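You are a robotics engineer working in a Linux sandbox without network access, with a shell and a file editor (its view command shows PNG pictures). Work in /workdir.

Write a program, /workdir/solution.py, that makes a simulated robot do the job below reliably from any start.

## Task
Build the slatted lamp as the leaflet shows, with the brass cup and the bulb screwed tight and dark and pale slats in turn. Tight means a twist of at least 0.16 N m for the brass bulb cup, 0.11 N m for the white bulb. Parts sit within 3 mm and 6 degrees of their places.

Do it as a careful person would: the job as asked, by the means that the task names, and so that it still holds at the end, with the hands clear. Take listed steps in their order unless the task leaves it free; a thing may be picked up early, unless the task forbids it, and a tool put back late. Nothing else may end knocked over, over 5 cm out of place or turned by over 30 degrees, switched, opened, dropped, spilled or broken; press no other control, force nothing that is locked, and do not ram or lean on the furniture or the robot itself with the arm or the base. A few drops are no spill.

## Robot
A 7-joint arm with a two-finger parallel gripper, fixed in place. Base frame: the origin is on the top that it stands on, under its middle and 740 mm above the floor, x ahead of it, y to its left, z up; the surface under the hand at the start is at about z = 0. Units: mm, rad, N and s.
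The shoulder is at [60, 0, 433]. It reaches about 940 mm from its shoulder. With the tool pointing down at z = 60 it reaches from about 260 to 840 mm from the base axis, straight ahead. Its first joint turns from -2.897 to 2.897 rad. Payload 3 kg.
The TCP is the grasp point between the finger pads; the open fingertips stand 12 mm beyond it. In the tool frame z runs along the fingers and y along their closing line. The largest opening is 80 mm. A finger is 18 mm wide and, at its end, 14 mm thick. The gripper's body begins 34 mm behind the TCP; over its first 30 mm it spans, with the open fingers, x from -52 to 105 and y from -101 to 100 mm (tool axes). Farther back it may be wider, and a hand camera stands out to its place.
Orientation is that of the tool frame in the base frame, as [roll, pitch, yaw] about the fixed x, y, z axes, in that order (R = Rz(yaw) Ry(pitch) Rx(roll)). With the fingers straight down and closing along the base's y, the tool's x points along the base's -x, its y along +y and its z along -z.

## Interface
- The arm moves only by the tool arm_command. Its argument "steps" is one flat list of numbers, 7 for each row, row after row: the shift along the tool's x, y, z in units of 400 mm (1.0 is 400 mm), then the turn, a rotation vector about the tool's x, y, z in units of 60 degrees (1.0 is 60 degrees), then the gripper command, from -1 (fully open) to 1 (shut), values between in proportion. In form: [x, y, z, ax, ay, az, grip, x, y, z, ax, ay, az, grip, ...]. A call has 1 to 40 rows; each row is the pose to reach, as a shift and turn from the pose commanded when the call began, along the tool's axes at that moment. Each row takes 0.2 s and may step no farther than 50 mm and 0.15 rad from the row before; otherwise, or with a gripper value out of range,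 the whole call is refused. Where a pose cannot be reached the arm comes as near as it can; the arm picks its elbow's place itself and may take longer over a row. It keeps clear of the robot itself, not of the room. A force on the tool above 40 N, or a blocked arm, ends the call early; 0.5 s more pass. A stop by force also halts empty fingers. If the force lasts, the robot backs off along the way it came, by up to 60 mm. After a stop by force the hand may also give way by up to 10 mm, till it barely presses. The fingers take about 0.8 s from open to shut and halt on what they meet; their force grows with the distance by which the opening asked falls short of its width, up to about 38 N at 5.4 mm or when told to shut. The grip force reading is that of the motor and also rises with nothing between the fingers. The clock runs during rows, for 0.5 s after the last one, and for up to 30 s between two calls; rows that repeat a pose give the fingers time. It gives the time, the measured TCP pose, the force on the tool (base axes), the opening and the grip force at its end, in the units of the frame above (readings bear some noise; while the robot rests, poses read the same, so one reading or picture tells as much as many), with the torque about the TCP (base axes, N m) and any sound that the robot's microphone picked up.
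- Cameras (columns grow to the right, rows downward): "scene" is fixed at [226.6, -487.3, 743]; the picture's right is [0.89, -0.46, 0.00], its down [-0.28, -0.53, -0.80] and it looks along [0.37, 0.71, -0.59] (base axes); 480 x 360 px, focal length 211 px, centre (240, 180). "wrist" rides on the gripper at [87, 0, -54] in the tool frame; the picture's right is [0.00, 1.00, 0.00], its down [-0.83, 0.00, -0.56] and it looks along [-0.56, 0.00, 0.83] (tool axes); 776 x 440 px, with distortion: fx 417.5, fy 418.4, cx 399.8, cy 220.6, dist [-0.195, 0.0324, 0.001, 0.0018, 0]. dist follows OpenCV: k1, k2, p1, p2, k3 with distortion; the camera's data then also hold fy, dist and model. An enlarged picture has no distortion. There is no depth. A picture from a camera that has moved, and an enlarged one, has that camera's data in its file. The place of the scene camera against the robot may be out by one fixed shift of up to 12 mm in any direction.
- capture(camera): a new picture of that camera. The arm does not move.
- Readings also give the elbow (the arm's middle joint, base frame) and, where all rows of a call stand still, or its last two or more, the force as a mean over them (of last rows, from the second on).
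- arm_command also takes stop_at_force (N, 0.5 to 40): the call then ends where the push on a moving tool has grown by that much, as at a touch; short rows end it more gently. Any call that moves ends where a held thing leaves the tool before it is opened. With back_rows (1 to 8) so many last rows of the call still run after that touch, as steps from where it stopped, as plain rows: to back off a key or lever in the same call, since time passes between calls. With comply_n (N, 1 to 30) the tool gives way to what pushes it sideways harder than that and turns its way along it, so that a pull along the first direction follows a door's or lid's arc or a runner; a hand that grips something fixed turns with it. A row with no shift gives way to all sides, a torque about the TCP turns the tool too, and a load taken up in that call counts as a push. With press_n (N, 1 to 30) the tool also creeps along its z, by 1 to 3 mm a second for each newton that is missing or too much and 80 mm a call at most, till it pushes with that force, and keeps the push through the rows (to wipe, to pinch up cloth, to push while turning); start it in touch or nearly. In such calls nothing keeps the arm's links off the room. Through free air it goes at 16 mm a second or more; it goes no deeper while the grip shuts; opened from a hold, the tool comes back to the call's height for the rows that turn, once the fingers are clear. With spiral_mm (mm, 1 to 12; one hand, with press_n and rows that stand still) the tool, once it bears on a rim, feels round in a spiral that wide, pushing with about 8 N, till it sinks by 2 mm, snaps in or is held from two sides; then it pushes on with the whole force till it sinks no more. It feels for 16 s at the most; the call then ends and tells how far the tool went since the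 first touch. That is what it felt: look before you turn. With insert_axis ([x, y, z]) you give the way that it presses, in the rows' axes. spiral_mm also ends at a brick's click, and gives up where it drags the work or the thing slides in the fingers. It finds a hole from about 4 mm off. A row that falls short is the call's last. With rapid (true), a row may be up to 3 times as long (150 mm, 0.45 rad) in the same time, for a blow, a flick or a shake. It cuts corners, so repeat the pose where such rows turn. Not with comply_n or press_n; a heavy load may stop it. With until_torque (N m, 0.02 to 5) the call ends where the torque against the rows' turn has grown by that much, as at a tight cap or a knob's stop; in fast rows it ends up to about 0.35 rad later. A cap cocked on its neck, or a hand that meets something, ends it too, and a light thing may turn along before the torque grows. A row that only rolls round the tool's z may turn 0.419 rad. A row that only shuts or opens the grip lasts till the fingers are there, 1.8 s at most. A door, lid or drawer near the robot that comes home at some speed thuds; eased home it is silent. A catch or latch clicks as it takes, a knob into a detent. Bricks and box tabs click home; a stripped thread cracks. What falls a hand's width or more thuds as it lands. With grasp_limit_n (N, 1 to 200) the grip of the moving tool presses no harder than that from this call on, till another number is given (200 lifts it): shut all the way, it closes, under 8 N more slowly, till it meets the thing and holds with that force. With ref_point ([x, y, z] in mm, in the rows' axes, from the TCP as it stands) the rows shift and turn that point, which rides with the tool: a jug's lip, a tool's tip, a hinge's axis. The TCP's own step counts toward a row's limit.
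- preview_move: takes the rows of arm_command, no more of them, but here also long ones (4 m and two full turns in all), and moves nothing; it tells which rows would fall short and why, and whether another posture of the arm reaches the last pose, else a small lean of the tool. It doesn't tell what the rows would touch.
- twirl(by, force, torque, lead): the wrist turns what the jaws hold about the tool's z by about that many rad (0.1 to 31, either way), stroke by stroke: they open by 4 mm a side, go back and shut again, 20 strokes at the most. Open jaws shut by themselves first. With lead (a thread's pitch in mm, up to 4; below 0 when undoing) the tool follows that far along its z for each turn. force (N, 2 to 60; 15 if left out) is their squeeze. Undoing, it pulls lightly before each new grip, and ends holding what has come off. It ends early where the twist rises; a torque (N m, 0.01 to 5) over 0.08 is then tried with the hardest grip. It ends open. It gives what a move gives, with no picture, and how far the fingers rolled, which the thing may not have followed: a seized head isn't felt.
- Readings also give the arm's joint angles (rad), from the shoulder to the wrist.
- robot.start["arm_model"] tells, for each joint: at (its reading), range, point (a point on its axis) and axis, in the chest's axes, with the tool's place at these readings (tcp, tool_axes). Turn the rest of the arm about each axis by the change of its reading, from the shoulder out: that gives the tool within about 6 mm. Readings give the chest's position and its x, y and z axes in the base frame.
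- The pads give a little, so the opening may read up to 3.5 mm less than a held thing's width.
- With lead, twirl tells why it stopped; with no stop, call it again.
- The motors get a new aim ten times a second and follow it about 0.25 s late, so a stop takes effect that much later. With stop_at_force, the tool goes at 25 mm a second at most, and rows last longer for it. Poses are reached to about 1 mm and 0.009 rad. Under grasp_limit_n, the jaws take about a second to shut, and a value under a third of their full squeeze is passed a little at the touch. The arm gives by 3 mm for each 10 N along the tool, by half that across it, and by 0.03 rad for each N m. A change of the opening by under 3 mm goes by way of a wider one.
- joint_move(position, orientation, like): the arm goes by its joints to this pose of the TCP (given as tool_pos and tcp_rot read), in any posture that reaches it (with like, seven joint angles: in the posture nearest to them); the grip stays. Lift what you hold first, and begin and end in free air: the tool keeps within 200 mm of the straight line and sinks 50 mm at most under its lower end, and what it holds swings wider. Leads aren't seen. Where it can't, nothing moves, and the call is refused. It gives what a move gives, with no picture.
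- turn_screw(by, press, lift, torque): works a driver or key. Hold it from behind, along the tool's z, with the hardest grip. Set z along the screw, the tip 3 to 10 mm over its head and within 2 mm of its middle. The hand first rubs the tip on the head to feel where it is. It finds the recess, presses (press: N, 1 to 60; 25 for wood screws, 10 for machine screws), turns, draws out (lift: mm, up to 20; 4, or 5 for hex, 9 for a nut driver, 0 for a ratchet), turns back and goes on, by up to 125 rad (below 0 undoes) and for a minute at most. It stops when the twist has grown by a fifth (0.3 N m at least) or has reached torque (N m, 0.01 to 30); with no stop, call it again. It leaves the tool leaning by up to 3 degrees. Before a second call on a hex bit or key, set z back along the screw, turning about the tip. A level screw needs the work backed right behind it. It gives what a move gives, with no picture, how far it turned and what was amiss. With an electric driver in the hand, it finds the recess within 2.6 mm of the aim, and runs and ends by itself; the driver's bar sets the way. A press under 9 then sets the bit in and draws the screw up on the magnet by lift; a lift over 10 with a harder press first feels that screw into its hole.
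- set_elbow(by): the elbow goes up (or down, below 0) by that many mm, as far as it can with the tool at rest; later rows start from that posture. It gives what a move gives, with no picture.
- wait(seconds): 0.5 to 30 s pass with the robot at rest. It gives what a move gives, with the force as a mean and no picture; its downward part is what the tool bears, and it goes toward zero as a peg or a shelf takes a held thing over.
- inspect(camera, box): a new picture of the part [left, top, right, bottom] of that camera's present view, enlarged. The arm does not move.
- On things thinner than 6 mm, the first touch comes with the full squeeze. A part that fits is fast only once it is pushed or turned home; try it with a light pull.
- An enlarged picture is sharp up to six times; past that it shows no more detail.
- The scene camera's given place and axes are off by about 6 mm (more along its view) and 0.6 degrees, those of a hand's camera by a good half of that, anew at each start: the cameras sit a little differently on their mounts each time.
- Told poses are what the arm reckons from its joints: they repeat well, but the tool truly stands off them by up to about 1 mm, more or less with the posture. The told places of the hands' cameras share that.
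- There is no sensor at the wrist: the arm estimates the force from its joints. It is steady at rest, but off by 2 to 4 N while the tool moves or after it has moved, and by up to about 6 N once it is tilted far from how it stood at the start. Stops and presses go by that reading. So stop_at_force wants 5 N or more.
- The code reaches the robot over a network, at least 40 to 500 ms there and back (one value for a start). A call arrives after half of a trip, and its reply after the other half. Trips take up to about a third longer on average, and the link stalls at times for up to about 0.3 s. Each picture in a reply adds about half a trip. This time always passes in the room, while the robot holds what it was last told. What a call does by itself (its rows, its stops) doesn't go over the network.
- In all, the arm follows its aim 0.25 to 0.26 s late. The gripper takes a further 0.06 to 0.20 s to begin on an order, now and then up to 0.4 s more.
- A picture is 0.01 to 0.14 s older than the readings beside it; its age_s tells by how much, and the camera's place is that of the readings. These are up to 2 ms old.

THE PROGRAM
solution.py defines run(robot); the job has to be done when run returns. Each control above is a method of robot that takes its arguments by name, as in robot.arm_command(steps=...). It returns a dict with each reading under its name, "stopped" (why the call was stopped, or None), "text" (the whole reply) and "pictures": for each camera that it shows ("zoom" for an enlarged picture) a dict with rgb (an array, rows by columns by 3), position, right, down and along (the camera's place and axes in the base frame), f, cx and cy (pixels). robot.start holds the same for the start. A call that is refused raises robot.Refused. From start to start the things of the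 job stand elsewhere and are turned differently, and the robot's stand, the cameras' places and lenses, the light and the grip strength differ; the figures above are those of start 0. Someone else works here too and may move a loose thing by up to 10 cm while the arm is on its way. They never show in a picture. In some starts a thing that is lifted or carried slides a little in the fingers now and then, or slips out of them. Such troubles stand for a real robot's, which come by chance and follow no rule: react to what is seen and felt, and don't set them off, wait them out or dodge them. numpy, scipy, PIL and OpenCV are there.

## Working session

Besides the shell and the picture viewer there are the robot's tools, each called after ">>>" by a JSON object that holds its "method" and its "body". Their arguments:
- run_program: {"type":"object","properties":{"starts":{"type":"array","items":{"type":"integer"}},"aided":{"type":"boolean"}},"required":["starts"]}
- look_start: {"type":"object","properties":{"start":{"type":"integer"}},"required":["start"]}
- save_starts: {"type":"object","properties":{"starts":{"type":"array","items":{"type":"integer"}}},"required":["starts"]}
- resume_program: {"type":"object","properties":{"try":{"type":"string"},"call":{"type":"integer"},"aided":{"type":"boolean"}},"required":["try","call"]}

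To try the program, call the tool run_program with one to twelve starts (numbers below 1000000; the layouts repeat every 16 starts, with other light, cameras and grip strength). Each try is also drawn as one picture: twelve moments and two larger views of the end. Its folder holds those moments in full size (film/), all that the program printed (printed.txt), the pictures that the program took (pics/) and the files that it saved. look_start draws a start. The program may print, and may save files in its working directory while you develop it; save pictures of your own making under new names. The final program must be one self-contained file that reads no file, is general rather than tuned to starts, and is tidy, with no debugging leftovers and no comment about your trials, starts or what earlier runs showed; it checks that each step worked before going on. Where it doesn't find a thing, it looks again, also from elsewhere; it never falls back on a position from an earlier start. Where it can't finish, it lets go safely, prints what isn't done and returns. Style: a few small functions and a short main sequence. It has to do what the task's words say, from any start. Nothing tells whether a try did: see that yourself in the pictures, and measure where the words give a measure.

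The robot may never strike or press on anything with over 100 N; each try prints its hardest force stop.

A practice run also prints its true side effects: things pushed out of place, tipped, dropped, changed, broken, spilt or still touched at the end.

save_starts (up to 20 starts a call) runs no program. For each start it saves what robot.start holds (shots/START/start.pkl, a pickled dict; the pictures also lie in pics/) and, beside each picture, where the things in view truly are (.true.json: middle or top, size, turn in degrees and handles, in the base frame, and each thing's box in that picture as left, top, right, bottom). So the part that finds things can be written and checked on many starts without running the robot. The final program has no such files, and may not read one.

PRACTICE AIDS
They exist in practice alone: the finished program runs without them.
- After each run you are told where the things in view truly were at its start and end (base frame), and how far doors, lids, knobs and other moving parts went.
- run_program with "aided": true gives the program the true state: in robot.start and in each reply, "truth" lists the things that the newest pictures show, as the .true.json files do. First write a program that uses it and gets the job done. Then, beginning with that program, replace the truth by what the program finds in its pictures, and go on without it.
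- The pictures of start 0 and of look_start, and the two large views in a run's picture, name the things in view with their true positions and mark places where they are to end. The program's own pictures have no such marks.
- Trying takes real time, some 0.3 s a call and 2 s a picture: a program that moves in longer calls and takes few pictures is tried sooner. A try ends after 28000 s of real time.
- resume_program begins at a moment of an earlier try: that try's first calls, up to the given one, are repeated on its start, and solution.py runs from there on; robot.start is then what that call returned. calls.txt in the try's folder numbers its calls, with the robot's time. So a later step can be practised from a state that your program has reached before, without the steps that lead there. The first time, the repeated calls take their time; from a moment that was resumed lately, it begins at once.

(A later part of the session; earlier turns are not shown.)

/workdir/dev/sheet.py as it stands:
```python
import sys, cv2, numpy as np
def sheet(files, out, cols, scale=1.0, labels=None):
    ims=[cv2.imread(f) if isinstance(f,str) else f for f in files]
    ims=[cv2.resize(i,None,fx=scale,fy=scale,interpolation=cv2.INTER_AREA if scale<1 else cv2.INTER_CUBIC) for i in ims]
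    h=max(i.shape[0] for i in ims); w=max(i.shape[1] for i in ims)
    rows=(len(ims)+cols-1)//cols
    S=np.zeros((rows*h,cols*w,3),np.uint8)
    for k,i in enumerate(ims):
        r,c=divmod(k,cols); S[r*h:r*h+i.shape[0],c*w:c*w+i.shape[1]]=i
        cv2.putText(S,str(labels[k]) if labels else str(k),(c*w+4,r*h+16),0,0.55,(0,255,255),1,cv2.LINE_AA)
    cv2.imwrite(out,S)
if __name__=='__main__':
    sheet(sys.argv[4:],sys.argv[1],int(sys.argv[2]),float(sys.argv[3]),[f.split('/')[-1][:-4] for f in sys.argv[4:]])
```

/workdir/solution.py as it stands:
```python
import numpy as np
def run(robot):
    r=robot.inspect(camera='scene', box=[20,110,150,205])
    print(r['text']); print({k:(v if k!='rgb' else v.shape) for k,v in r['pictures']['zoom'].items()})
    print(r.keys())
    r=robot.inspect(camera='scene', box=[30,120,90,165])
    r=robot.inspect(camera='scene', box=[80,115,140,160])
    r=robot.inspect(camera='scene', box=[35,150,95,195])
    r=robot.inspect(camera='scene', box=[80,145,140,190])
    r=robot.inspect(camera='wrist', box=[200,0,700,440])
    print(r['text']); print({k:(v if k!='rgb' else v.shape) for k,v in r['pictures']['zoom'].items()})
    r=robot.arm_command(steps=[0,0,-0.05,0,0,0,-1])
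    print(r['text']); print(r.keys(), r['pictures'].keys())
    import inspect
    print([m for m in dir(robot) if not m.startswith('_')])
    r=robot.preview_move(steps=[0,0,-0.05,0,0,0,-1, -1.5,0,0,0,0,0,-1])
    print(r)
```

```bash
cd /workdir; ls runs/003_start8 runs/003_start8/*/; cut -c1-600 runs/003_start8/printed.txt; cat runs/003_start8/calls.txt | cut -c1-200
```

```text
runs/003_start8:
calls.txt
film
film.png
pics
printed.txt
solution.py

runs/003_start8/film/:
00_0s.png
01_0s.png
02_0s.png
03_0s.png
04_0s.png
05_0s.png
06_3s.png
07_3s.png
08_3s.png
09_3s.png
10_3s.png
11_3s.png

runs/003_start8/pics/:
000_scene.json
000_scene.png
000_wrist.json
000_wrist.png
001_zoom.json
001_zoom.png
002_zoom.json
002_zoom.png
003_zoom.json
003_zoom.png
004_zoom.json
004_zoom.png
005_zoom.json
005_zoom.png
006_zoom.json
006_zoom.png
3.69 times; it has an f, cx and cy of its own
{'position': array([396.2, 637. , 742. ]), 'right': array([-0.958 ,  0.2867,  0.    ]), 'down': array([ 0.1867,  0.624 , -0.7588]), 'along': array([-0.2175, -0.7269, -0.6513]), 'f': 761.2, 'cx': 812.3, 'cy': 263.1, 'age_s': 0.078, 'rgb': (360, 480, 3)}
dict_keys(['stopped', 'text', '3.69 times; it has an f, cx and cy of its own', 'truth', 'pictures'])
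0.82 times; it has an f, cx and cy of its own
{'position': array([ 260.3, -270.3,  352.5]), 'right': array([ 4.e-04,  1.e+00, -3.e-04]), 'down': array([ 8.275e-01, -2.000e-04,  5.615e-01]), 'along': array([ 5.615e-01, -5.000e-04, -8.275e-01]), 'f': 344.1, 'cx': 330.0, 'cy': 222.9, 'age_s': 0.021, 'rgb': (443, 776, 3)}
clock: 2.3
tool_pos: [346.9, -270.5, 318.3]
tcp_rot: [3.141, 0.0, 3.14]
wrist_force: [1.2, 0.6, -2.1]
ft_torque: [-0.16, 0.11, 0.02]
width: 80.0
grip_force: 0.1
joint angles: [-0.737, -0.283, -0.021, 2.705, -0.009, 0.719, -0.749]
elbow: [52.0, 5.0, 759.0]
joints allow a turn about the tool's z of: [2.967, -3.665]
chest position: [0.2, 0.0, 432.9]
chest axes: [[1.0, 0.0, 0.0], [0.0, 1.0, 0.0], [0.0, 0.0, 1.0]]
dict_keys(['stopped', 'text', 'clock', 'tool_pos', 'tcp_rot', 'wrist_force', 'ft_torque', 'width', 'grip_force', 'joint angles', 'elbow', "joints allow a turn about the tool's z of", 'chest position', 'chest axes', 'truth', 'pictures']) dict_keys([])
['Refused', 'start']
{'stopped': None, 'text': 'would fall short: row 2 (row 2: the arm is stretched; short by 134.0 mm and 0.0 rad; no clear posture reaches the last pose from here)', 'would fall short': 'row 2 (row 2: the arm is stretched; short by 134.0 mm and 0.0 rad; no clear posture reaches the last pose from here)', 'truth': [{'name': 'weighted lamp foot', 'centre': [353.0, -85.0, 94.0], 'size': [140.0, 140.0, 188.0], 'yaw': 34.0, 'tilt': 0, 'foot_top_z': [0.0, 188.0]}, {'name': 'walnut cone', 'centre': [674.0, 43.0, 14.0], 'size': [56.0, 53.0, 27.0], 'yaw': 164.0, 'tilt': 0, 'foot_top_z': [0.0, 27.0]}, {'n
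1 0.1 s inspect
2 0.4 s inspect
3 0.6 s inspect
4 0.9 s inspect
5 1.1 s inspect
6 1.4 s inspect
7 2.3 s arm_command
8 2.5 s preview_move
```

```bash
cd /workdir; python3 dev/sheet.py dev/a.png 2 1.8 runs/003_start8/pics/00[2345]_zoom.png
```

```text
(no output)
```

View /workdir/dev/a.png

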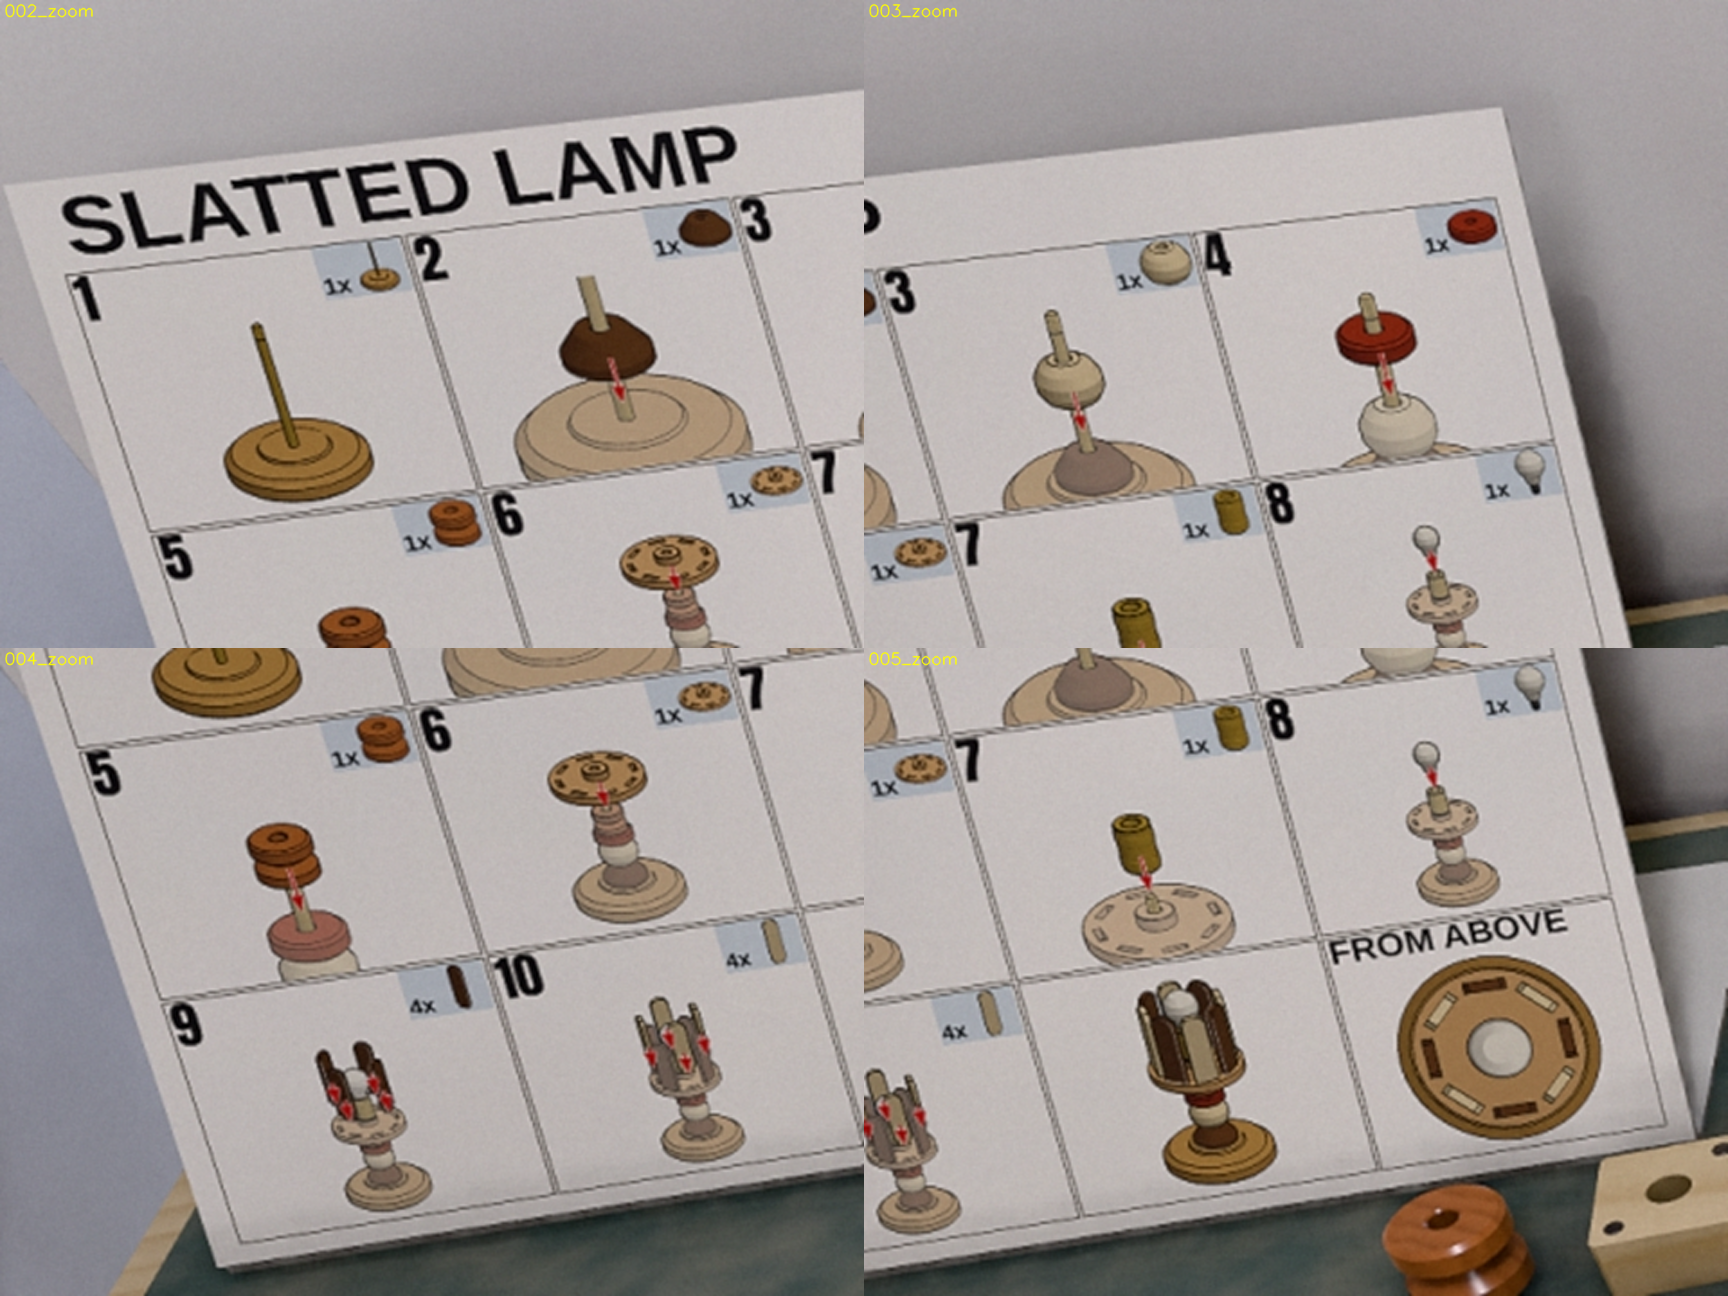

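View /workdir/runs/003_start8/film.png

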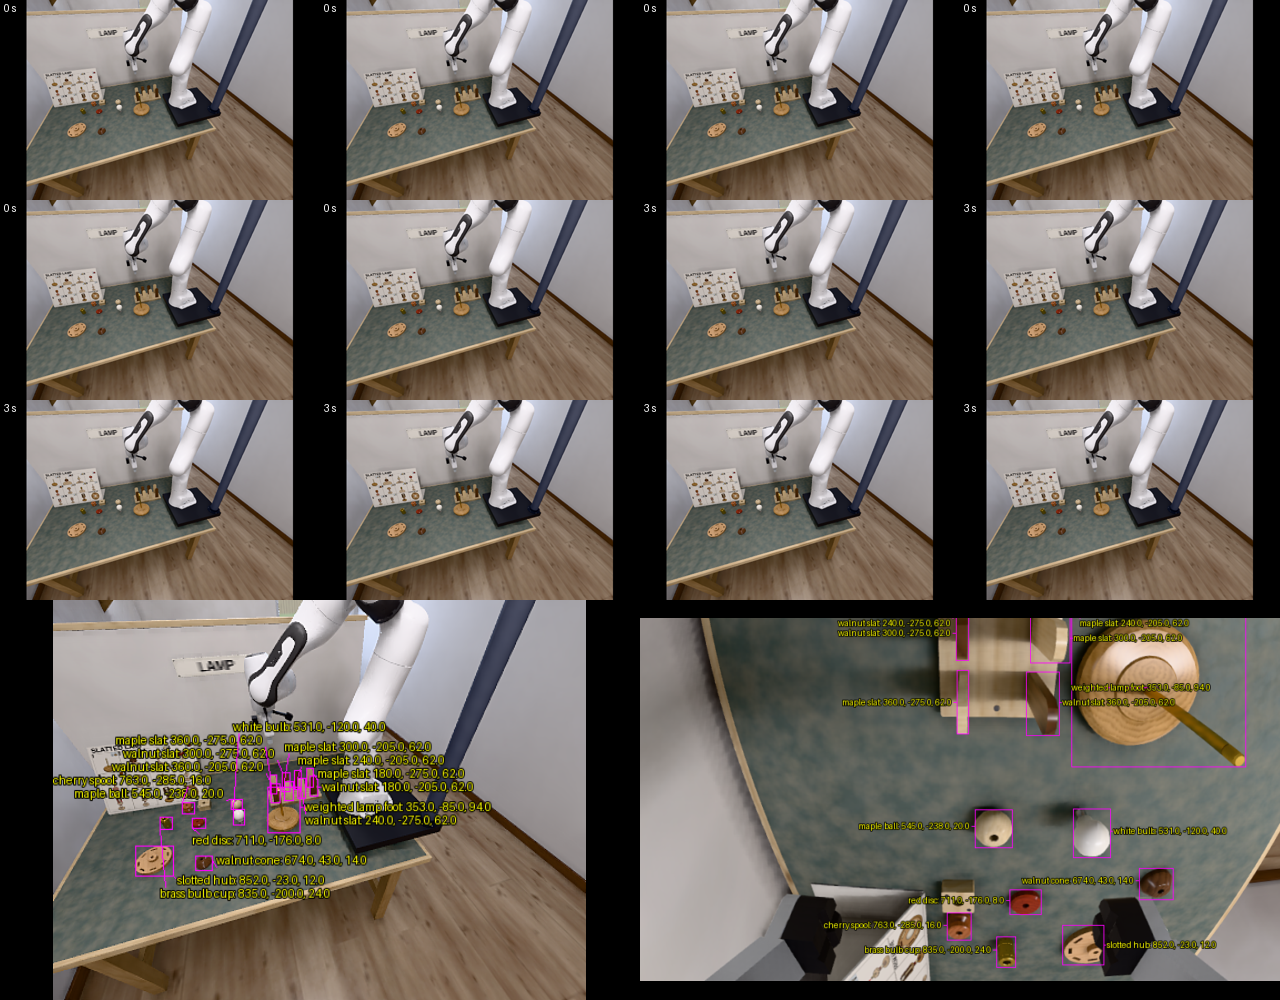

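```bash
cd /workdir; python3 -c "
import json,pickle,numpy as np
np.set_printoptions(precision=3,suppress=True,linewidth=200)
for i in range(16):
    d=pickle.load(open(f'shots/{i}/start.pkl','rb'))
    m=d['arm_model']
    w=d['pictures']['wrist']
    print(i,d['chest position'],m['point'][0],d['joint angles'],w['cx'],w['cy'],w['fy'],w['dist'])
    T={}
    for c in ['scene','wrist']:
        for t in json.load(open(f'shots/{i}/pics/000_{c}.true.json'))['things']:
            T[(t['name'],tuple(t['centre']))]=t
    S=[t for t in T.values() if 'slat' in t['name']]
    print('    ',len(S),S[0]['yaw'],[(t['name'][0],int(t['centre'][0]),int(t['centre'][1])) for t in S], set(t['yaw'] for t in S))
"
```

```text
0 [0.1, 0.0, 433.0] [60.0, 0.0, 0.0] [0.576, 0.082, 0.028, 2.347, -0.003, 0.71, 0.604] 399.8 220.6 418.4 [-0.195  0.032  0.001  0.002  0.   ]
     8 -135.0 [('w', 435, 145), ('m', 350, 60), ('w', 442, 53), ('m', 392, 103), ('w', 308, 18), ('m', 484, 96), ('w', 400, 11), ('m', 357, -32)] {-135.0}
1 [0.1, 0.1, 433.0] [60.0, 0.0, 0.0] [1.243, -0.099, 0.243, 2.564, 0.038, 0.674, 1.456] 399.8 220.6 418.4 [-0.195  0.032  0.001  0.002  0.   ]
     8 -90.0 [('w', 205, 310), ('m', 205, 190), ('w', 275, 250), ('m', 205, 250), ('w', 205, 130), ('m', 275, 310), ('w', 275, 190), ('m', 275, 130)] {-90.0}
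2 [0.2, -0.1, 433.1] [60.0, 0.0, 0.0] [-0.473, -0.127, -0.003, 2.606, -0.002, 0.663, -0.473] 399.8 220.6 418.4 [-0.195  0.032  0.001  0.002  0.   ]
     8 180.0 [('w', 310, -255), ('m', 190, -255), ('w', 250, -325), ('m', 250, -255), ('w', 130, -255), ('m', 310, -325), ('w', 190, -325), ('m', 130, -325)] {180.0}
3 [-0.0, 0.2, 432.9] [60.0, 0.0, 0.0] [0.787, -0.225, 0.026, 2.543, 0.009, 0.824, 0.806] 399.8 220.6 418.4 [-0.195  0.032  0.001  0.002  0.   ]
     8 -135.0 [('w', 329, -32), ('m', 244, -117), ('w', 336, -124), ('m', 286, -74), ('w', 202, -159), ('m', 378, -81), ('w', 293, -166), ('m', 251, -209)] {-135.0}
4 [0.1, 0.0, 432.9] [60.0, 0.0, 0.0] [1.358, 0.059, 0.028, 2.356, -0.002, 0.724, 1.388] 399.8 220.6 418.4 [-0.195  0.032  0.001  0.002  0.   ]
     8 0.0 [('w', 590, 355), ('m', 710, 355), ('w', 650, 425), ('m', 650, 355), ('w', 770, 355), ('m', 590, 425), ('w', 710, 425), ('m', 770, 425)] {0.0}
5 [-0.1, 0.0, 433.2] [60.0, 0.0, 0.0] [-0.81, -0.066, -0.003, 2.656, 0.0, 0.552, -0.815] 399.8 220.6 418.4 [-0.195  0.032  0.001  0.002  0.   ]
     8 180.0 [('w', 260, -305), ('m', 140, -305), ('w', 200, -375), ('m', 200, -305), ('w', 80, -305), ('m', 260, -375), ('w', 140, -375), ('m', 80, -375)] {180.0}
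6 [-0.1, -0.1, 432.8] [60.0, 0.0, 0.0] [1.171, -0.016, 0.009, 2.407, 0.0, 0.75, 1.18] 399.8 220.6 418.4 [-0.195  0.032  0.001  0.002  0.   ]
     8 -135.0 [('w', 435, 145), ('m', 350, 60), ('w', 442, 53), ('m', 392, 103), ('w', 308, 18), ('m', 484, 96), ('w', 400, 11), ('m', 357, -32)] {-135.0}
7 [0.0, -0.0, 433.2] [60.0, 0.0, 0.0] [-0.487, -0.307, -0.019, 2.752, -0.009, 0.696, -0.497] 399.8 220.6 418.4 [-0.195  0.032  0.001  0.002  0.   ]
     8 180.0 [('w', 310, -305), ('m', 190, -305), ('w', 250, -375), ('m', 250, -305), ('w', 130, -305), ('m', 310, -375), ('w', 190, -375), ('m', 130, -375)] {180.0}
8 [0.2, 0.0, 432.9] [60.0, 0.0, 0.0] [-0.738, -0.234, -0.017, 2.719, -0.007, 0.656, -0.749] 399.8 220.6 418.4 [-0.195  0.032  0.001  0.002  0.   ]
     8 180.0 [('w', 360, -205), ('m', 240, -205), ('w', 300, -275), ('m', 300, -205), ('w', 180, -205), ('m', 360, -275), ('w', 240, -275), ('m', 180, -275)] {180.0}
9 [-0.1, 0.0, 432.9] [60.0, 0.0, 0.0] [1.454, 0.14, 0.002, 2.231, 0.002, 0.773, 1.457] 399.8 220.6 418.4 [-0.195  0.032  0.001  0.002  0.   ]
     8 0.0 [('w', 540, 305), ('m', 660, 305), ('w', 600, 375), ('m', 600, 305), ('w', 720, 305), ('m', 540, 375), ('w', 660, 375), ('m', 720, 375)] {0.0}
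10 [0.2, 0.2, 433.0] [60.0, 0.0, 0.0] [0.916, -0.367, 0.885, 2.601, 0.387, 0.819, 1.494] 399.8 220.6 418.4 [-0.195  0.032  0.001  0.002  0.   ]
     8 -90.0 [('w', 205, 260), ('m', 205, 140), ('w', 275, 200), ('m', 205, 200), ('w', 205, 80), ('m', 275, 260), ('w', 275, 140), ('m', 275, 80)] {-90.0}
11 [-0.1, -0.0, 432.9] [60.0, 0.0, 0.0] [0.621, 0.058, 0.0, 2.538, 0.0, 0.545, 0.621] 399.8 220.6 418.4 [-0.195  0.032  0.001  0.002  0.   ]
     8 -135.0 [('w', 435, -67), ('m', 350, -152), ('w', 442, -159), ('m', 392, -110), ('w', 308, -194), ('m', 484, -117), ('w', 400, -201), ('m', 357, -244)] {-135.0}
12 [0.0, -0.1, 432.9] [60.0, 0.0, 0.0] [0.726, -0.049, 0.026, 2.592, 0.002, 0.597, 0.749] 399.8 220.6 418.4 [-0.195  0.032  0.001  0.002  0.   ]
     8 0.0 [('w', 690, 255), ('m', 810, 255), ('w', 750, 325), ('m', 750, 255), ('w', 870, 255), ('m', 690, 325), ('w', 810, 325), ('m', 870, 325)] {0.0}
13 [-0.1, 0.2, 432.9] [60.0, 0.0, 0.0] [-1.077, -0.073, -0.01, 2.683, -0.002, 0.532, -1.086] 399.8 220.6 418.4 [-0.195  0.032  0.001  0.002  0.   ]
     8 180.0 [('w', 260, -255), ('m', 140, -255), ('w', 200, -325), ('m', 200, -255), ('w', 80, -255), ('m', 260, -325), ('w', 140, -325), ('m', 80, -325)] {180.0}
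14 [-0.1, 0.0, 433.1] [60.0, 0.0, 0.0] [0.714, -0.257, -1.11, 2.604, -0.367, 0.688, -0.093] 399.8 220.6 418.4 [-0.195  0.032  0.001  0.002  0.   ]
     8 180.0 [('w', 310, -255), ('m', 190, -255), ('w', 250, -325), ('m', 250, -255), ('w', 130, -255), ('m', 310, -325), ('w', 190, -325), ('m', 130, -325)] {180.0}
15 [-0.0, 0.0, 432.9] [60.0, 0.0, 0.0] [-0.508, -0.077, -0.021, 2.667, -0.003, 0.552, -0.525] 399.8 220.6 418.4 [-0.195  0.032  0.001  0.002  0.   ]
     8 180.0 [('w', 310, -255), ('m', 190, -255), ('w', 250, -325), ('m', 250, -255), ('w', 130, -255), ('m', 310, -325), ('w', 190, -325), ('m', 130, -325)] {180.0}
```

```bash
cd /workdir; cat > dev/base.py <<'E'
import numpy as np, cv2, pickle
from scipy.spatial.transform import Rotation as Rot
np.set_printoptions(precision=2,suppress=True,linewidth=200)
def rz(a): return Rot.from_euler('z',a).as_matrix()
def ry(a): return Rot.from_euler('y',a).as_matrix()
DOWN=np.diag([-1.,1,-1])
def tool(yaw,tilt=0.): return rz(yaw)@ry(-tilt)@DOWN
class A:
    def __init__(s,robot):
        s.robot=robot; s.r=robot.start; s.g=-1
    @property
    def p(s): return np.array(s.r['tool_pos'])
    @property
    def R(s): return Rot.from_euler('xyz',s.r['tcp_rot']).as_matrix()
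    def go(s,p,R=None,step=45,hold=0,**kw):
        R=s.R if R is None else R
        d=s.R.T@(np.array(p)-s.p); w=Rot.from_matrix(s.R.T@R).as_rotvec()
        n=int(max(1,np.ceil(np.linalg.norm(d)/step),np.ceil(np.linalg.norm(w)/0.14)))
        rows=[[*(d*k/n/400),*(w*k/n/(np.pi/3)),s.g] for k in range(1,n+1)]
        rows+=[rows[-1]]*hold
        s.r=s.robot.arm_command(steps=[float(x) for r in rows for x in r],**kw)
        if s.r['stopped']: print('STOP',s.r['stopped'])
        return s.r
    def grip(s,w,**kw):
        s.g=1-w/40
        s.r=s.robot.arm_command(steps=[0,0,0,0,0,0,s.g],**kw)
        return s.r
    def show(s,t=''):
        r=s.r; print(t,r['clock'],r['tool_pos'],r['tcp_rot'],'F',r['wrist_force'],'T',r['ft_torque'],'w',r['width'],r['grip_force'],r['joint angles'])
def box(pic,P,rad):
    d=np.array(P,float)-pic['position']; c=np.array([d@pic['right'],d@pic['down'],d@pic['along']])
    x,y=c[:2]/c[2]
    if 'dist' in pic:
        k=pic['dist']; r2=x*x+y*y; f=1+k[0]*r2+k[1]*r2*r2; x*=f;y*=f
    u,v=pic['cx']+pic['f']*x,pic['cy']+pic['f']*y; h=rad*pic['f']/c[2]; H,W=pic['rgb'].shape[:2]
    return [float(x) for x in (max(0,u-h*W/H),max(0,v-h),min(W,u+h*W/H),min(H,v+h))]
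E
cat dev/base.py > solution.py; cat >> solution.py <<'E'
def run(robot):
    import os,time; print(os.getcwd(), os.listdir('.'))
    a=A(robot); S=robot.start['pictures']['scene']
    a.go([400,-250,330],tool(-0.9))
    a.show()
    robot.inspect(camera='scene',box=box(S,a.p+[0,0,80],140))
    a.go([400,-250,330],tool(-0.9+1.57)); a.show()
    robot.inspect(camera='scene',box=box(S,a.p+[0,0,80],140))
    a.go([400,-250,330],tool(-0.9,-1.0)); a.show()
    robot.inspect(camera='scene',box=box(S,a.p+[0,0,80],140))
    a.go([400,-250,330],tool(0)); a.show()
    T={t['name']:t for t in robot.start['truth']}
    for n in ['weighted lamp foot','white bulb','brass bulb cup','slotted hub','maple ball','red disc','walnut cone','cherry spool']:
        c=np.array(T[n]['centre']); 
        a.go([a.p[0],a.p[1],260])
        a.go([c[0]-40,c[1],260],tool(0))
        a.go([c[0]-40,c[1],230 if 'foot' in n else 140],tool(0)); a.show(n)
        w=robot.capture(camera='wrist')['pictures']['wrist']
        robot.inspect(camera='wrist',box=box(w,c,max(T[n]['size'])*0.6))
E
```

```text
(no output)
```

>>> {"method": "run_program", "body": {"starts": [2], "aided": true}}

```text
start 2: the program ran to its end; ended at 43 s after 47 calls; force stops 0; side effects: none; picture: runs/004_start2/film.png
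truly, at the start (base frame, mm): weighted lamp foot middle [419.0, -84.0, 94.0], turned -84.0 degrees; walnut cone middle [537.0, -430.0, 14.0], turned 160.0 degrees; maple ball middle [524.0, -221.0, 20.0], turned 152.0 degrees; red disc middle [559.0, -144.0, 8.0], turned -165.0 degrees; cherry spool middle [453.0, -387.0, 16.0], turned -148.0 degrees; slotted hub middle [729.0, -149.0, 12.0], turned -119.0 degrees; walnut slat middle [310.0, -255.0, 62.0], turned 180.0 degrees; maple slat middle [190.0, -255.0, 62.0], turned 180.0 degrees; walnut slat middle [250.0, -325.0, 62.0], turned 180.0 degrees; maple slat middle [250.0, -255.0, 62.0], turned 180.0 degrees; walnut slat middle [130.0, -255.0, 62.0], turned 180.0 degrees; maple slat middle [310.0, -325.0, 62.0], turned 180.0 degrees; walnut slat middle [190.0, -325.0, 62.0], turned 180.0 degrees; maple slat middle [130.0, -325.0, 62.0], turned 180.0 degrees; brass bulb cup middle [610.0, -252.0, 24.0], turned 7.0 degrees; white bulb middle [411.0, -247.0, 40.0], turned 132.0 degrees
truly, at the end (base frame, mm): weighted lamp foot middle [419.0, -84.0, 94.0], turned -84.0 degrees; walnut cone middle [537.0, -430.0, 14.0], turned 160.0 degrees; maple ball middle [524.0, -221.0, 20.0], turned 152.0 degrees; red disc middle [559.0, -144.0, 8.0], turned -165.0 degrees; cherry spool middle [453.0, -387.0, 16.0], turned -148.0 degrees; slotted hub middle [729.0, -149.0, 12.0], turned -119.0 degrees; walnut slat middle [310.0, -255.0, 62.0], turned 180.0 degrees; maple slat middle [190.0, -255.0, 62.0], turned 180.0 degrees; walnut slat middle [250.0, -325.0, 62.0], turned 180.0 degrees; maple slat middle [250.0, -255.0, 62.0], turned 180.0 degrees; walnut slat middle [130.0, -255.0, 62.0], turned 180.0 degrees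; maple slat middle [310.0, -325.0, 62.0], turned 180.0 degrees; walnut slat middle [190.0, -325.0, 62.0], turned 180.0 degrees; maple slat middle [130.0, -325.0, 62.0], turned 180.0 degrees; brass bulb cup middle [610.0, -252.0, 24.0], turned 7.0 degrees; white bulb middle [411.0, -247.0, 40.0], turned 132.0 degrees
/workdir/runs/004_start2 ['.link', 'solution.py', 'printed.txt', 'pics']
 2.0 [399.9, -250.0, 329.7] [3.138, 0.005, 2.241] F [-0.5, -0.9, -1.1] T [0.15, 0.09, 0.1] w 80.0 0.0 [-0.616, -0.227, -0.017, 2.613, -0.002, 0.749, 0.269]
 5.2 [399.7, -249.9, 330.2] [3.138, -0.002, -2.468] F [-0.1, -0.4, -0.3] T [-0.05, 0.03, 0.18] w 80.0 0.1 [-0.424, -0.229, -0.213, 2.606, -0.072, 0.764, -1.253]
 8.5 [400.5, -250.5, 329.6] [-3.138, -1.002, 2.238] F [-1.5, -0.2, -0.1] T [-0.15, -0.24, 0.09] w 80.0 0.0 [-0.492, 0.398, -0.248, 1.869, 0.211, 1.888, 0.084]
 11.2 [400.4, -249.6, 330.6] [-3.14, 0.002, -3.138] F [-1.1, 0.0, -1.1] T [0.01, -0.16, 0.16] w 80.0 0.1 [-0.417, -0.232, -0.218, 2.609, -0.075, 0.757, -0.581]
weighted lamp foot 14.3 [379.3, -84.2, 230.0] [3.135, 0.0, 3.138] F [-0.2, -0.1, -0.4] T [-0.08, -0.06, 0.22] w 80.0 0.1 [-0.279, -0.202, 0.026, 2.944, 0.03, 0.4, -0.278]
white bulb 17.8 [371.7, -246.9, 140.0] [-3.138, -0.002, -3.141] F [0.0, 0.2, -0.6] T [-0.08, -0.11, 0.22] w 80.0 0.0 [-0.492, 0.288, -0.127, 2.697, 0.206, 0.162, -0.819]
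brass bulb cup 22.3 [571.5, -252.9, 140.9] [-3.142, -0.002, 3.14] F [-0.1, 0.2, 0.5] T [-0.07, -0.02, 0.14] w 80.0 0.0 [-0.328, 0.569, -0.119, 2.117, 0.143, 0.464, -0.555]
slotted hub 26.2 [689.3, -148.7, 141.0] [3.136, 0.007, -3.135] F [-1.1, 0.3, 1.0] T [-0.2, -0.18, 0.11] w 80.0 0.0 [-0.166, 0.723, -0.07, 1.813, 0.093, 0.602, -0.3]
maple ball 30.4 [484.6, -221.4, 141.0] [-3.14, -0.002, 3.134] F [0.2, 1.1, -0.5] T [-0.3, 0.02, 0.15] w 80.0 0.1 [-0.33, 0.408, -0.124, 2.438, 0.155, 0.302, -0.585]
red disc 33.9 [519.1, -143.8, 140.8] [3.14, -0.004, -3.138] F [0.2, -0.6, -1.0] T [-0.22, -0.07, 0.11] w 80.0 0.0 [-0.206, 0.41, -0.08, 2.431, 0.108, 0.307, -0.387]
walnut cone 38.5 [497.2, -431.6, 140.0] [-3.131, 0.0, 3.142] F [-0.3, 0.4, 0.2] T [-0.16, -0.07, 0.18] w 80.0 0.1 [-0.569, 0.667, -0.204, 1.946, 0.229, 0.545, -0.927]
cherry spool 42.3 [413.6, -387.1, 140.3] [3.135, -0.003, -3.14] F [0.1, 0.2, -0.8] T [-0.09, 0.11, 0.21] w 80.0 0.1 [-0.597, 0.496, -0.204, 2.276, 0.257, 0.398, -1.016]
```

```bash
cd /workdir; ls runs/004_start2/pics/*.png | tr '\n' ' '; python3 dev/sheet.py dev/a.png 3 1.3 runs/004_start2/pics/00[123]_zoom.png;  python3 dev/sheet.py dev/b.png 3 0.85 $(ls runs/004_start2/pics/*_zoom.png | tail -8)
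```

```text
runs/004_start2/pics/000_scene.png runs/004_start2/pics/000_wrist.png runs/004_start2/pics/002_zoom.png runs/004_start2/pics/005_zoom.png runs/004_start2/pics/007_zoom.png runs/004_start2/pics/013_wrist.png runs/004_start2/pics/014_zoom.png runs/004_start2/pics/019_wrist.png runs/004_start2/pics/020_zoom.png runs/004_start2/pics/025_wrist.png runs/004_start2/pics/026_zoom.png runs/004_start2/pics/030_wrist.png runs/004_start2/pics/031_zoom.png runs/004_start2/pics/036_wrist.png runs/004_start2/pics/037_zoom.png runs/004_start2/pics/042_wrist.png runs/004_start2/pics/043_zoom.png runs/004_start2/pics/048_wrist.png runs/004_start2/pics/049_zoom.png runs/004_start2/pics/053_wrist.png runs/004_start2/pics/054_zoom.png 
```

View /workdir/dev/a.png

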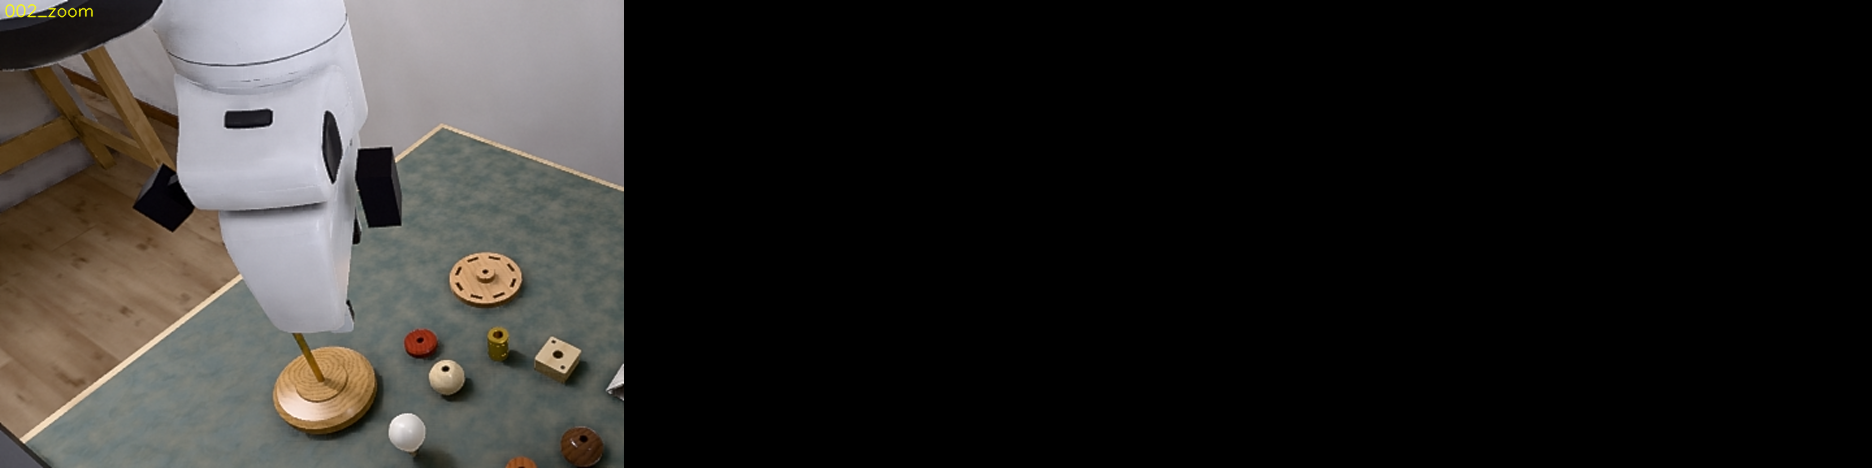

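View /workdir/dev/b.png

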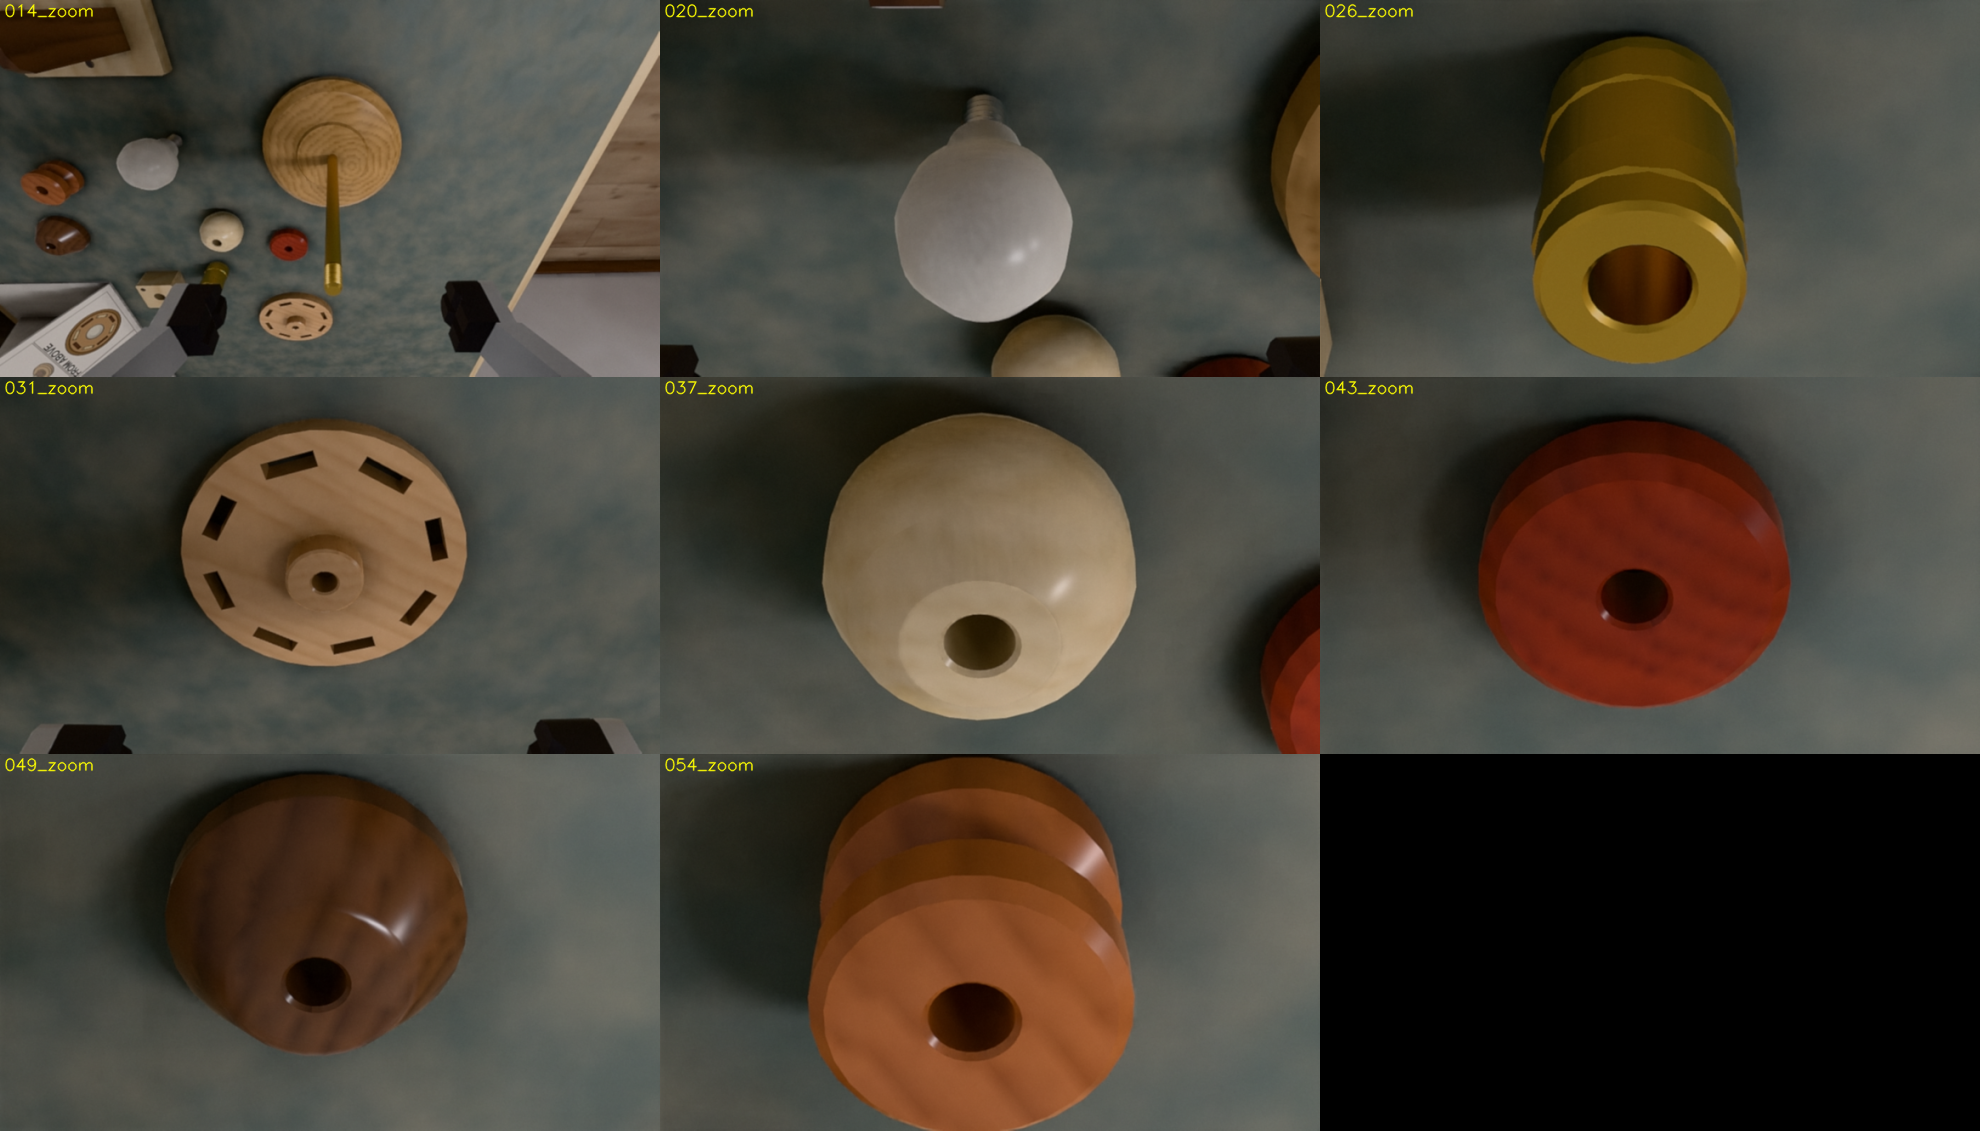

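```bash
cd /workdir; python3 dev/sheet.py dev/a.png 2 1.6 runs/004_start2/pics/00[57]_zoom.png; cat runs/004_start2/pics/026_zoom.json; ls -la runs/004_start2
```

```text
{"position": [483.9, -251.2, 194.4], "right": [0.0009, 1.0, 0.001], "down": [0.8276, -0.0014, 0.5613], "along": [0.5613, 0.0002, -0.8276], "f": 1625.3, "cx": 393.6, "cy": 154.8, "age_s": 0.024}total 1268
drwxr-xr-x 4 agent agent    4096 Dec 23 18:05 .
drwxr-xr-x 5 agent agent    4096 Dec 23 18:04 ..
-rw-r--r-- 1 agent agent     943 Jan  1  1970 calls.txt
drwxr-xr-x 2 agent agent    4096 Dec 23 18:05 film
-rw-r--r-- 1 agent agent 1265762 Jan  1  1970 film.png
drwxr-xr-x 2 agent agent    4096 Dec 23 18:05 pics
-rw-r--r-- 1 agent agent    2053 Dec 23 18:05 printed.txt
-rw-r--r-- 1 agent agent    2770 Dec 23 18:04 solution.py
```

View /workdir/dev/a.png

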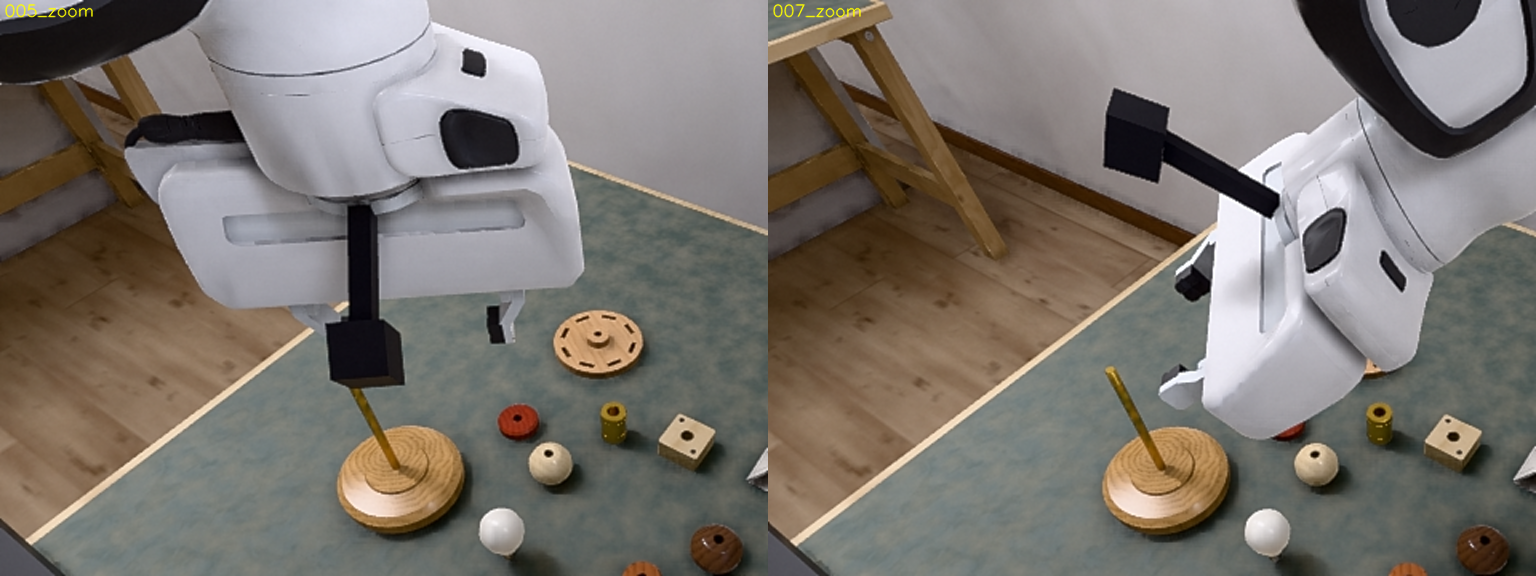

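```bash
cd /workdir; cat dev/base.py > solution.py; cat >> solution.py <<'E'
def run(robot):
    a=A(robot)
    T={t['name']:t for t in robot.start['truth']}
    def shots(names):
        w=robot.capture(camera='wrist')['pictures']['wrist']
        for n in names:
            c=np.array(T[n]['centre']) if isinstance(n,str) else np.array(n[:3])
            robot.inspect(camera='wrist',box=box(w,c,max(T[n]['size'])*0.6 if isinstance(n,str) else n[3]))
    a.go([400,480,300],tool(-0.1,0.95)); a.go([400,480,100]); a.show()
    shots(['white bulb','slotted hub','red disc','walnut cone','cherry spool'])
    a.go([400,480,150],tool(-0.9,0.95));a.go([400,480,100],tool(-0.9,0.95)); a.show()
    shots(['maple ball',(435,145,62,70),'cherry spool'])
    a.go([330,480,100],tool(-1.45,0.95)); a.show()
    shots(['weighted lamp foot',(337,274,20,45),(337,274,175,22)])
    a.go([330,480,320],tool(-1.0,0.6)); a.go([480,200,320],tool(-1.4,0.3)); a.go([500,150,200],tool(-1.4,0.3));a.show()
    shots(['brass bulb cup',(484,96,62,70)])
    a.go([484,96,250],tool(np.pi/4)); a.grip(35); a.go([484,96,108]); a.show(); a.grip(0); a.show()
    shots([(484,96,62,70)])
    a.go([484,96,220]); a.show()
    shots([(484,96,130,30),(484,96,15,30)])
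    a.go([484,96,320]);a.go([400,-100,350],tool(0.3,0)); 
    S=robot.start['pictures']['scene']
    robot.inspect(camera='scene',box=box(S,a.p+[0,0,-50],70))
E
```

```text
(no output)
```

>>> {"method": "run_program", "body": {"starts": [0], "aided": true}}

```text
start 0: the program ran to its end; ended at 36 s after 38 calls; force stops 0; side effects: sl slat6 is still touched; picture: runs/005_start0/film.png
truly, at the start (base frame, mm): weighted lamp foot middle [337.0, 274.0, 94.0], turned 102.0 degrees; walnut cone middle [764.0, 421.0, 14.0], turned -52.0 degrees; maple ball middle [625.0, 89.0, 20.0], turned -80.0 degrees; red disc middle [543.0, 473.0, 8.0], turned -15.0 degrees; cherry spool middle [565.0, 263.0, 16.0], turned -47.0 degrees; slotted hub middle [664.0, 560.0, 12.0], turned 67.0 degrees; walnut slat middle [435.0, 145.0, 62.0], turned -135.0 degrees; maple slat middle [350.0, 60.0, 62.0], turned -135.0 degrees; walnut slat middle [442.0, 53.0, 62.0], turned -135.0 degrees; maple slat middle [392.0, 103.0, 62.0], turned -135.0 degrees; walnut slat middle [308.0, 18.0, 62.0], turned -135.0 degrees; maple slat middle [484.0, 96.0, 62.0], turned -135.0 degrees; walnut slat middle [400.0, 11.0, 62.0], turned -135.0 degrees; maple slat middle [357.0, -32.0, 62.0], turned -135.0 degrees; brass bulb cup middle [501.0, 47.0, 24.0], turned 69.0 degrees; white bulb middle [569.0, 380.0, 40.0], turned -139.0 degrees
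truly, at the end (base frame, mm): weighted lamp foot middle [337.0, 274.0, 94.0], turned 102.0 degrees; walnut cone middle [764.0, 421.0, 14.0], turned -52.0 degrees; maple ball middle [625.0, 89.0, 20.0], turned -80.0 degrees; red disc middle [543.0, 473.0, 8.0], turned -15.0 degrees; cherry spool middle [565.0, 263.0, 16.0], turned -47.0 degrees; slotted hub middle [664.0, 560.0, 12.0], turned 67.0 degrees; walnut slat middle [435.0, 145.0, 62.0], turned -135.0 degrees; maple slat middle [350.0, 60.0, 62.0], turned -135.0 degrees; walnut slat middle [442.0, 53.0, 62.0], turned -135.0 degrees; maple slat middle [392.0, 103.0, 62.0], turned -135.0 degrees; walnut slat middle [308.0, 18.0, 62.0], turned -135.0 degrees; maple slat middle [400.0, -101.0, 303.0], turned -163.0 degrees; walnut slat middle [400.0, 11.0, 62.0], turned -135.0 degrees; maple slat middle [357.0, -32.0, 62.0], turned -135.0 degrees; brass bulb cup middle [501.0, 47.0, 24.0], turned 69.0 degrees; white bulb middle [569.0, 380.0, 40.0], turned -139.0 degrees
 4.5 [400.0, 479.2, 98.5] [-3.14, 0.951, 3.042] F [-2.1, 0.4, -2.6] T [0.08, -0.32, 0.11] w 80.0 0.1 [2.126, 1.258, -0.967, 2.122, -0.232, 0.162, 1.946]
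 9.8 [401.3, 479.9, 100.0] [3.131, 0.95, 2.225] F [0.3, 1.2, -4.8] T [-0.28, -0.22, -0.11] w 80.0 0.1 [2.002, 1.408, -1.007, 1.609, 0.311, 1.122, 1.972]
 12.8 [337.6, 478.1, 100.6] [-3.133, 0.951, 1.768] F [1.1, 2.4, -3.1] T [-0.14, 0.05, -0.41] w 80.0 0.1 [2.023, 1.721, -1.326, 1.326, 0.831, 1.778, 2.072]
 19.7 [500.7, 150.0, 200.5] [3.135, 0.302, 1.736] F [-0.8, 0.5, -3.7] T [-0.14, -0.09, 0.1] w 80.0 0.1 [1.862, 1.171, -1.344, 2.375, 1.141, 0.974, 1.114]
 27.9 [484.0, 95.9, 107.6] [3.142, -0.002, -2.351] F [-1.7, 0.8, -2.3] T [-0.05, -0.24, 0.2] w 35.2 0.0 [1.311, 0.768, -0.878, 2.428, 1.321, 0.585, -1.468]
 29.2 [483.5, 96.1, 108.0] [3.142, 0.0, -2.351] F [-3.4, 0.1, -2.0] T [0.07, -0.42, 0.09] w 7.5 38.0 [1.312, 0.766, -0.88, 2.429, 1.323, 0.583, -1.47]
 31.3 [484.5, 95.8, 219.9] [3.142, 0.002, -2.353] F [-1.7, 0.1, -0.8] T [-0.06, -0.36, -0.05] w 7.6 38.2 [1.679, 0.555, -1.34, 2.545, 0.937, 0.691, -1.222]
```

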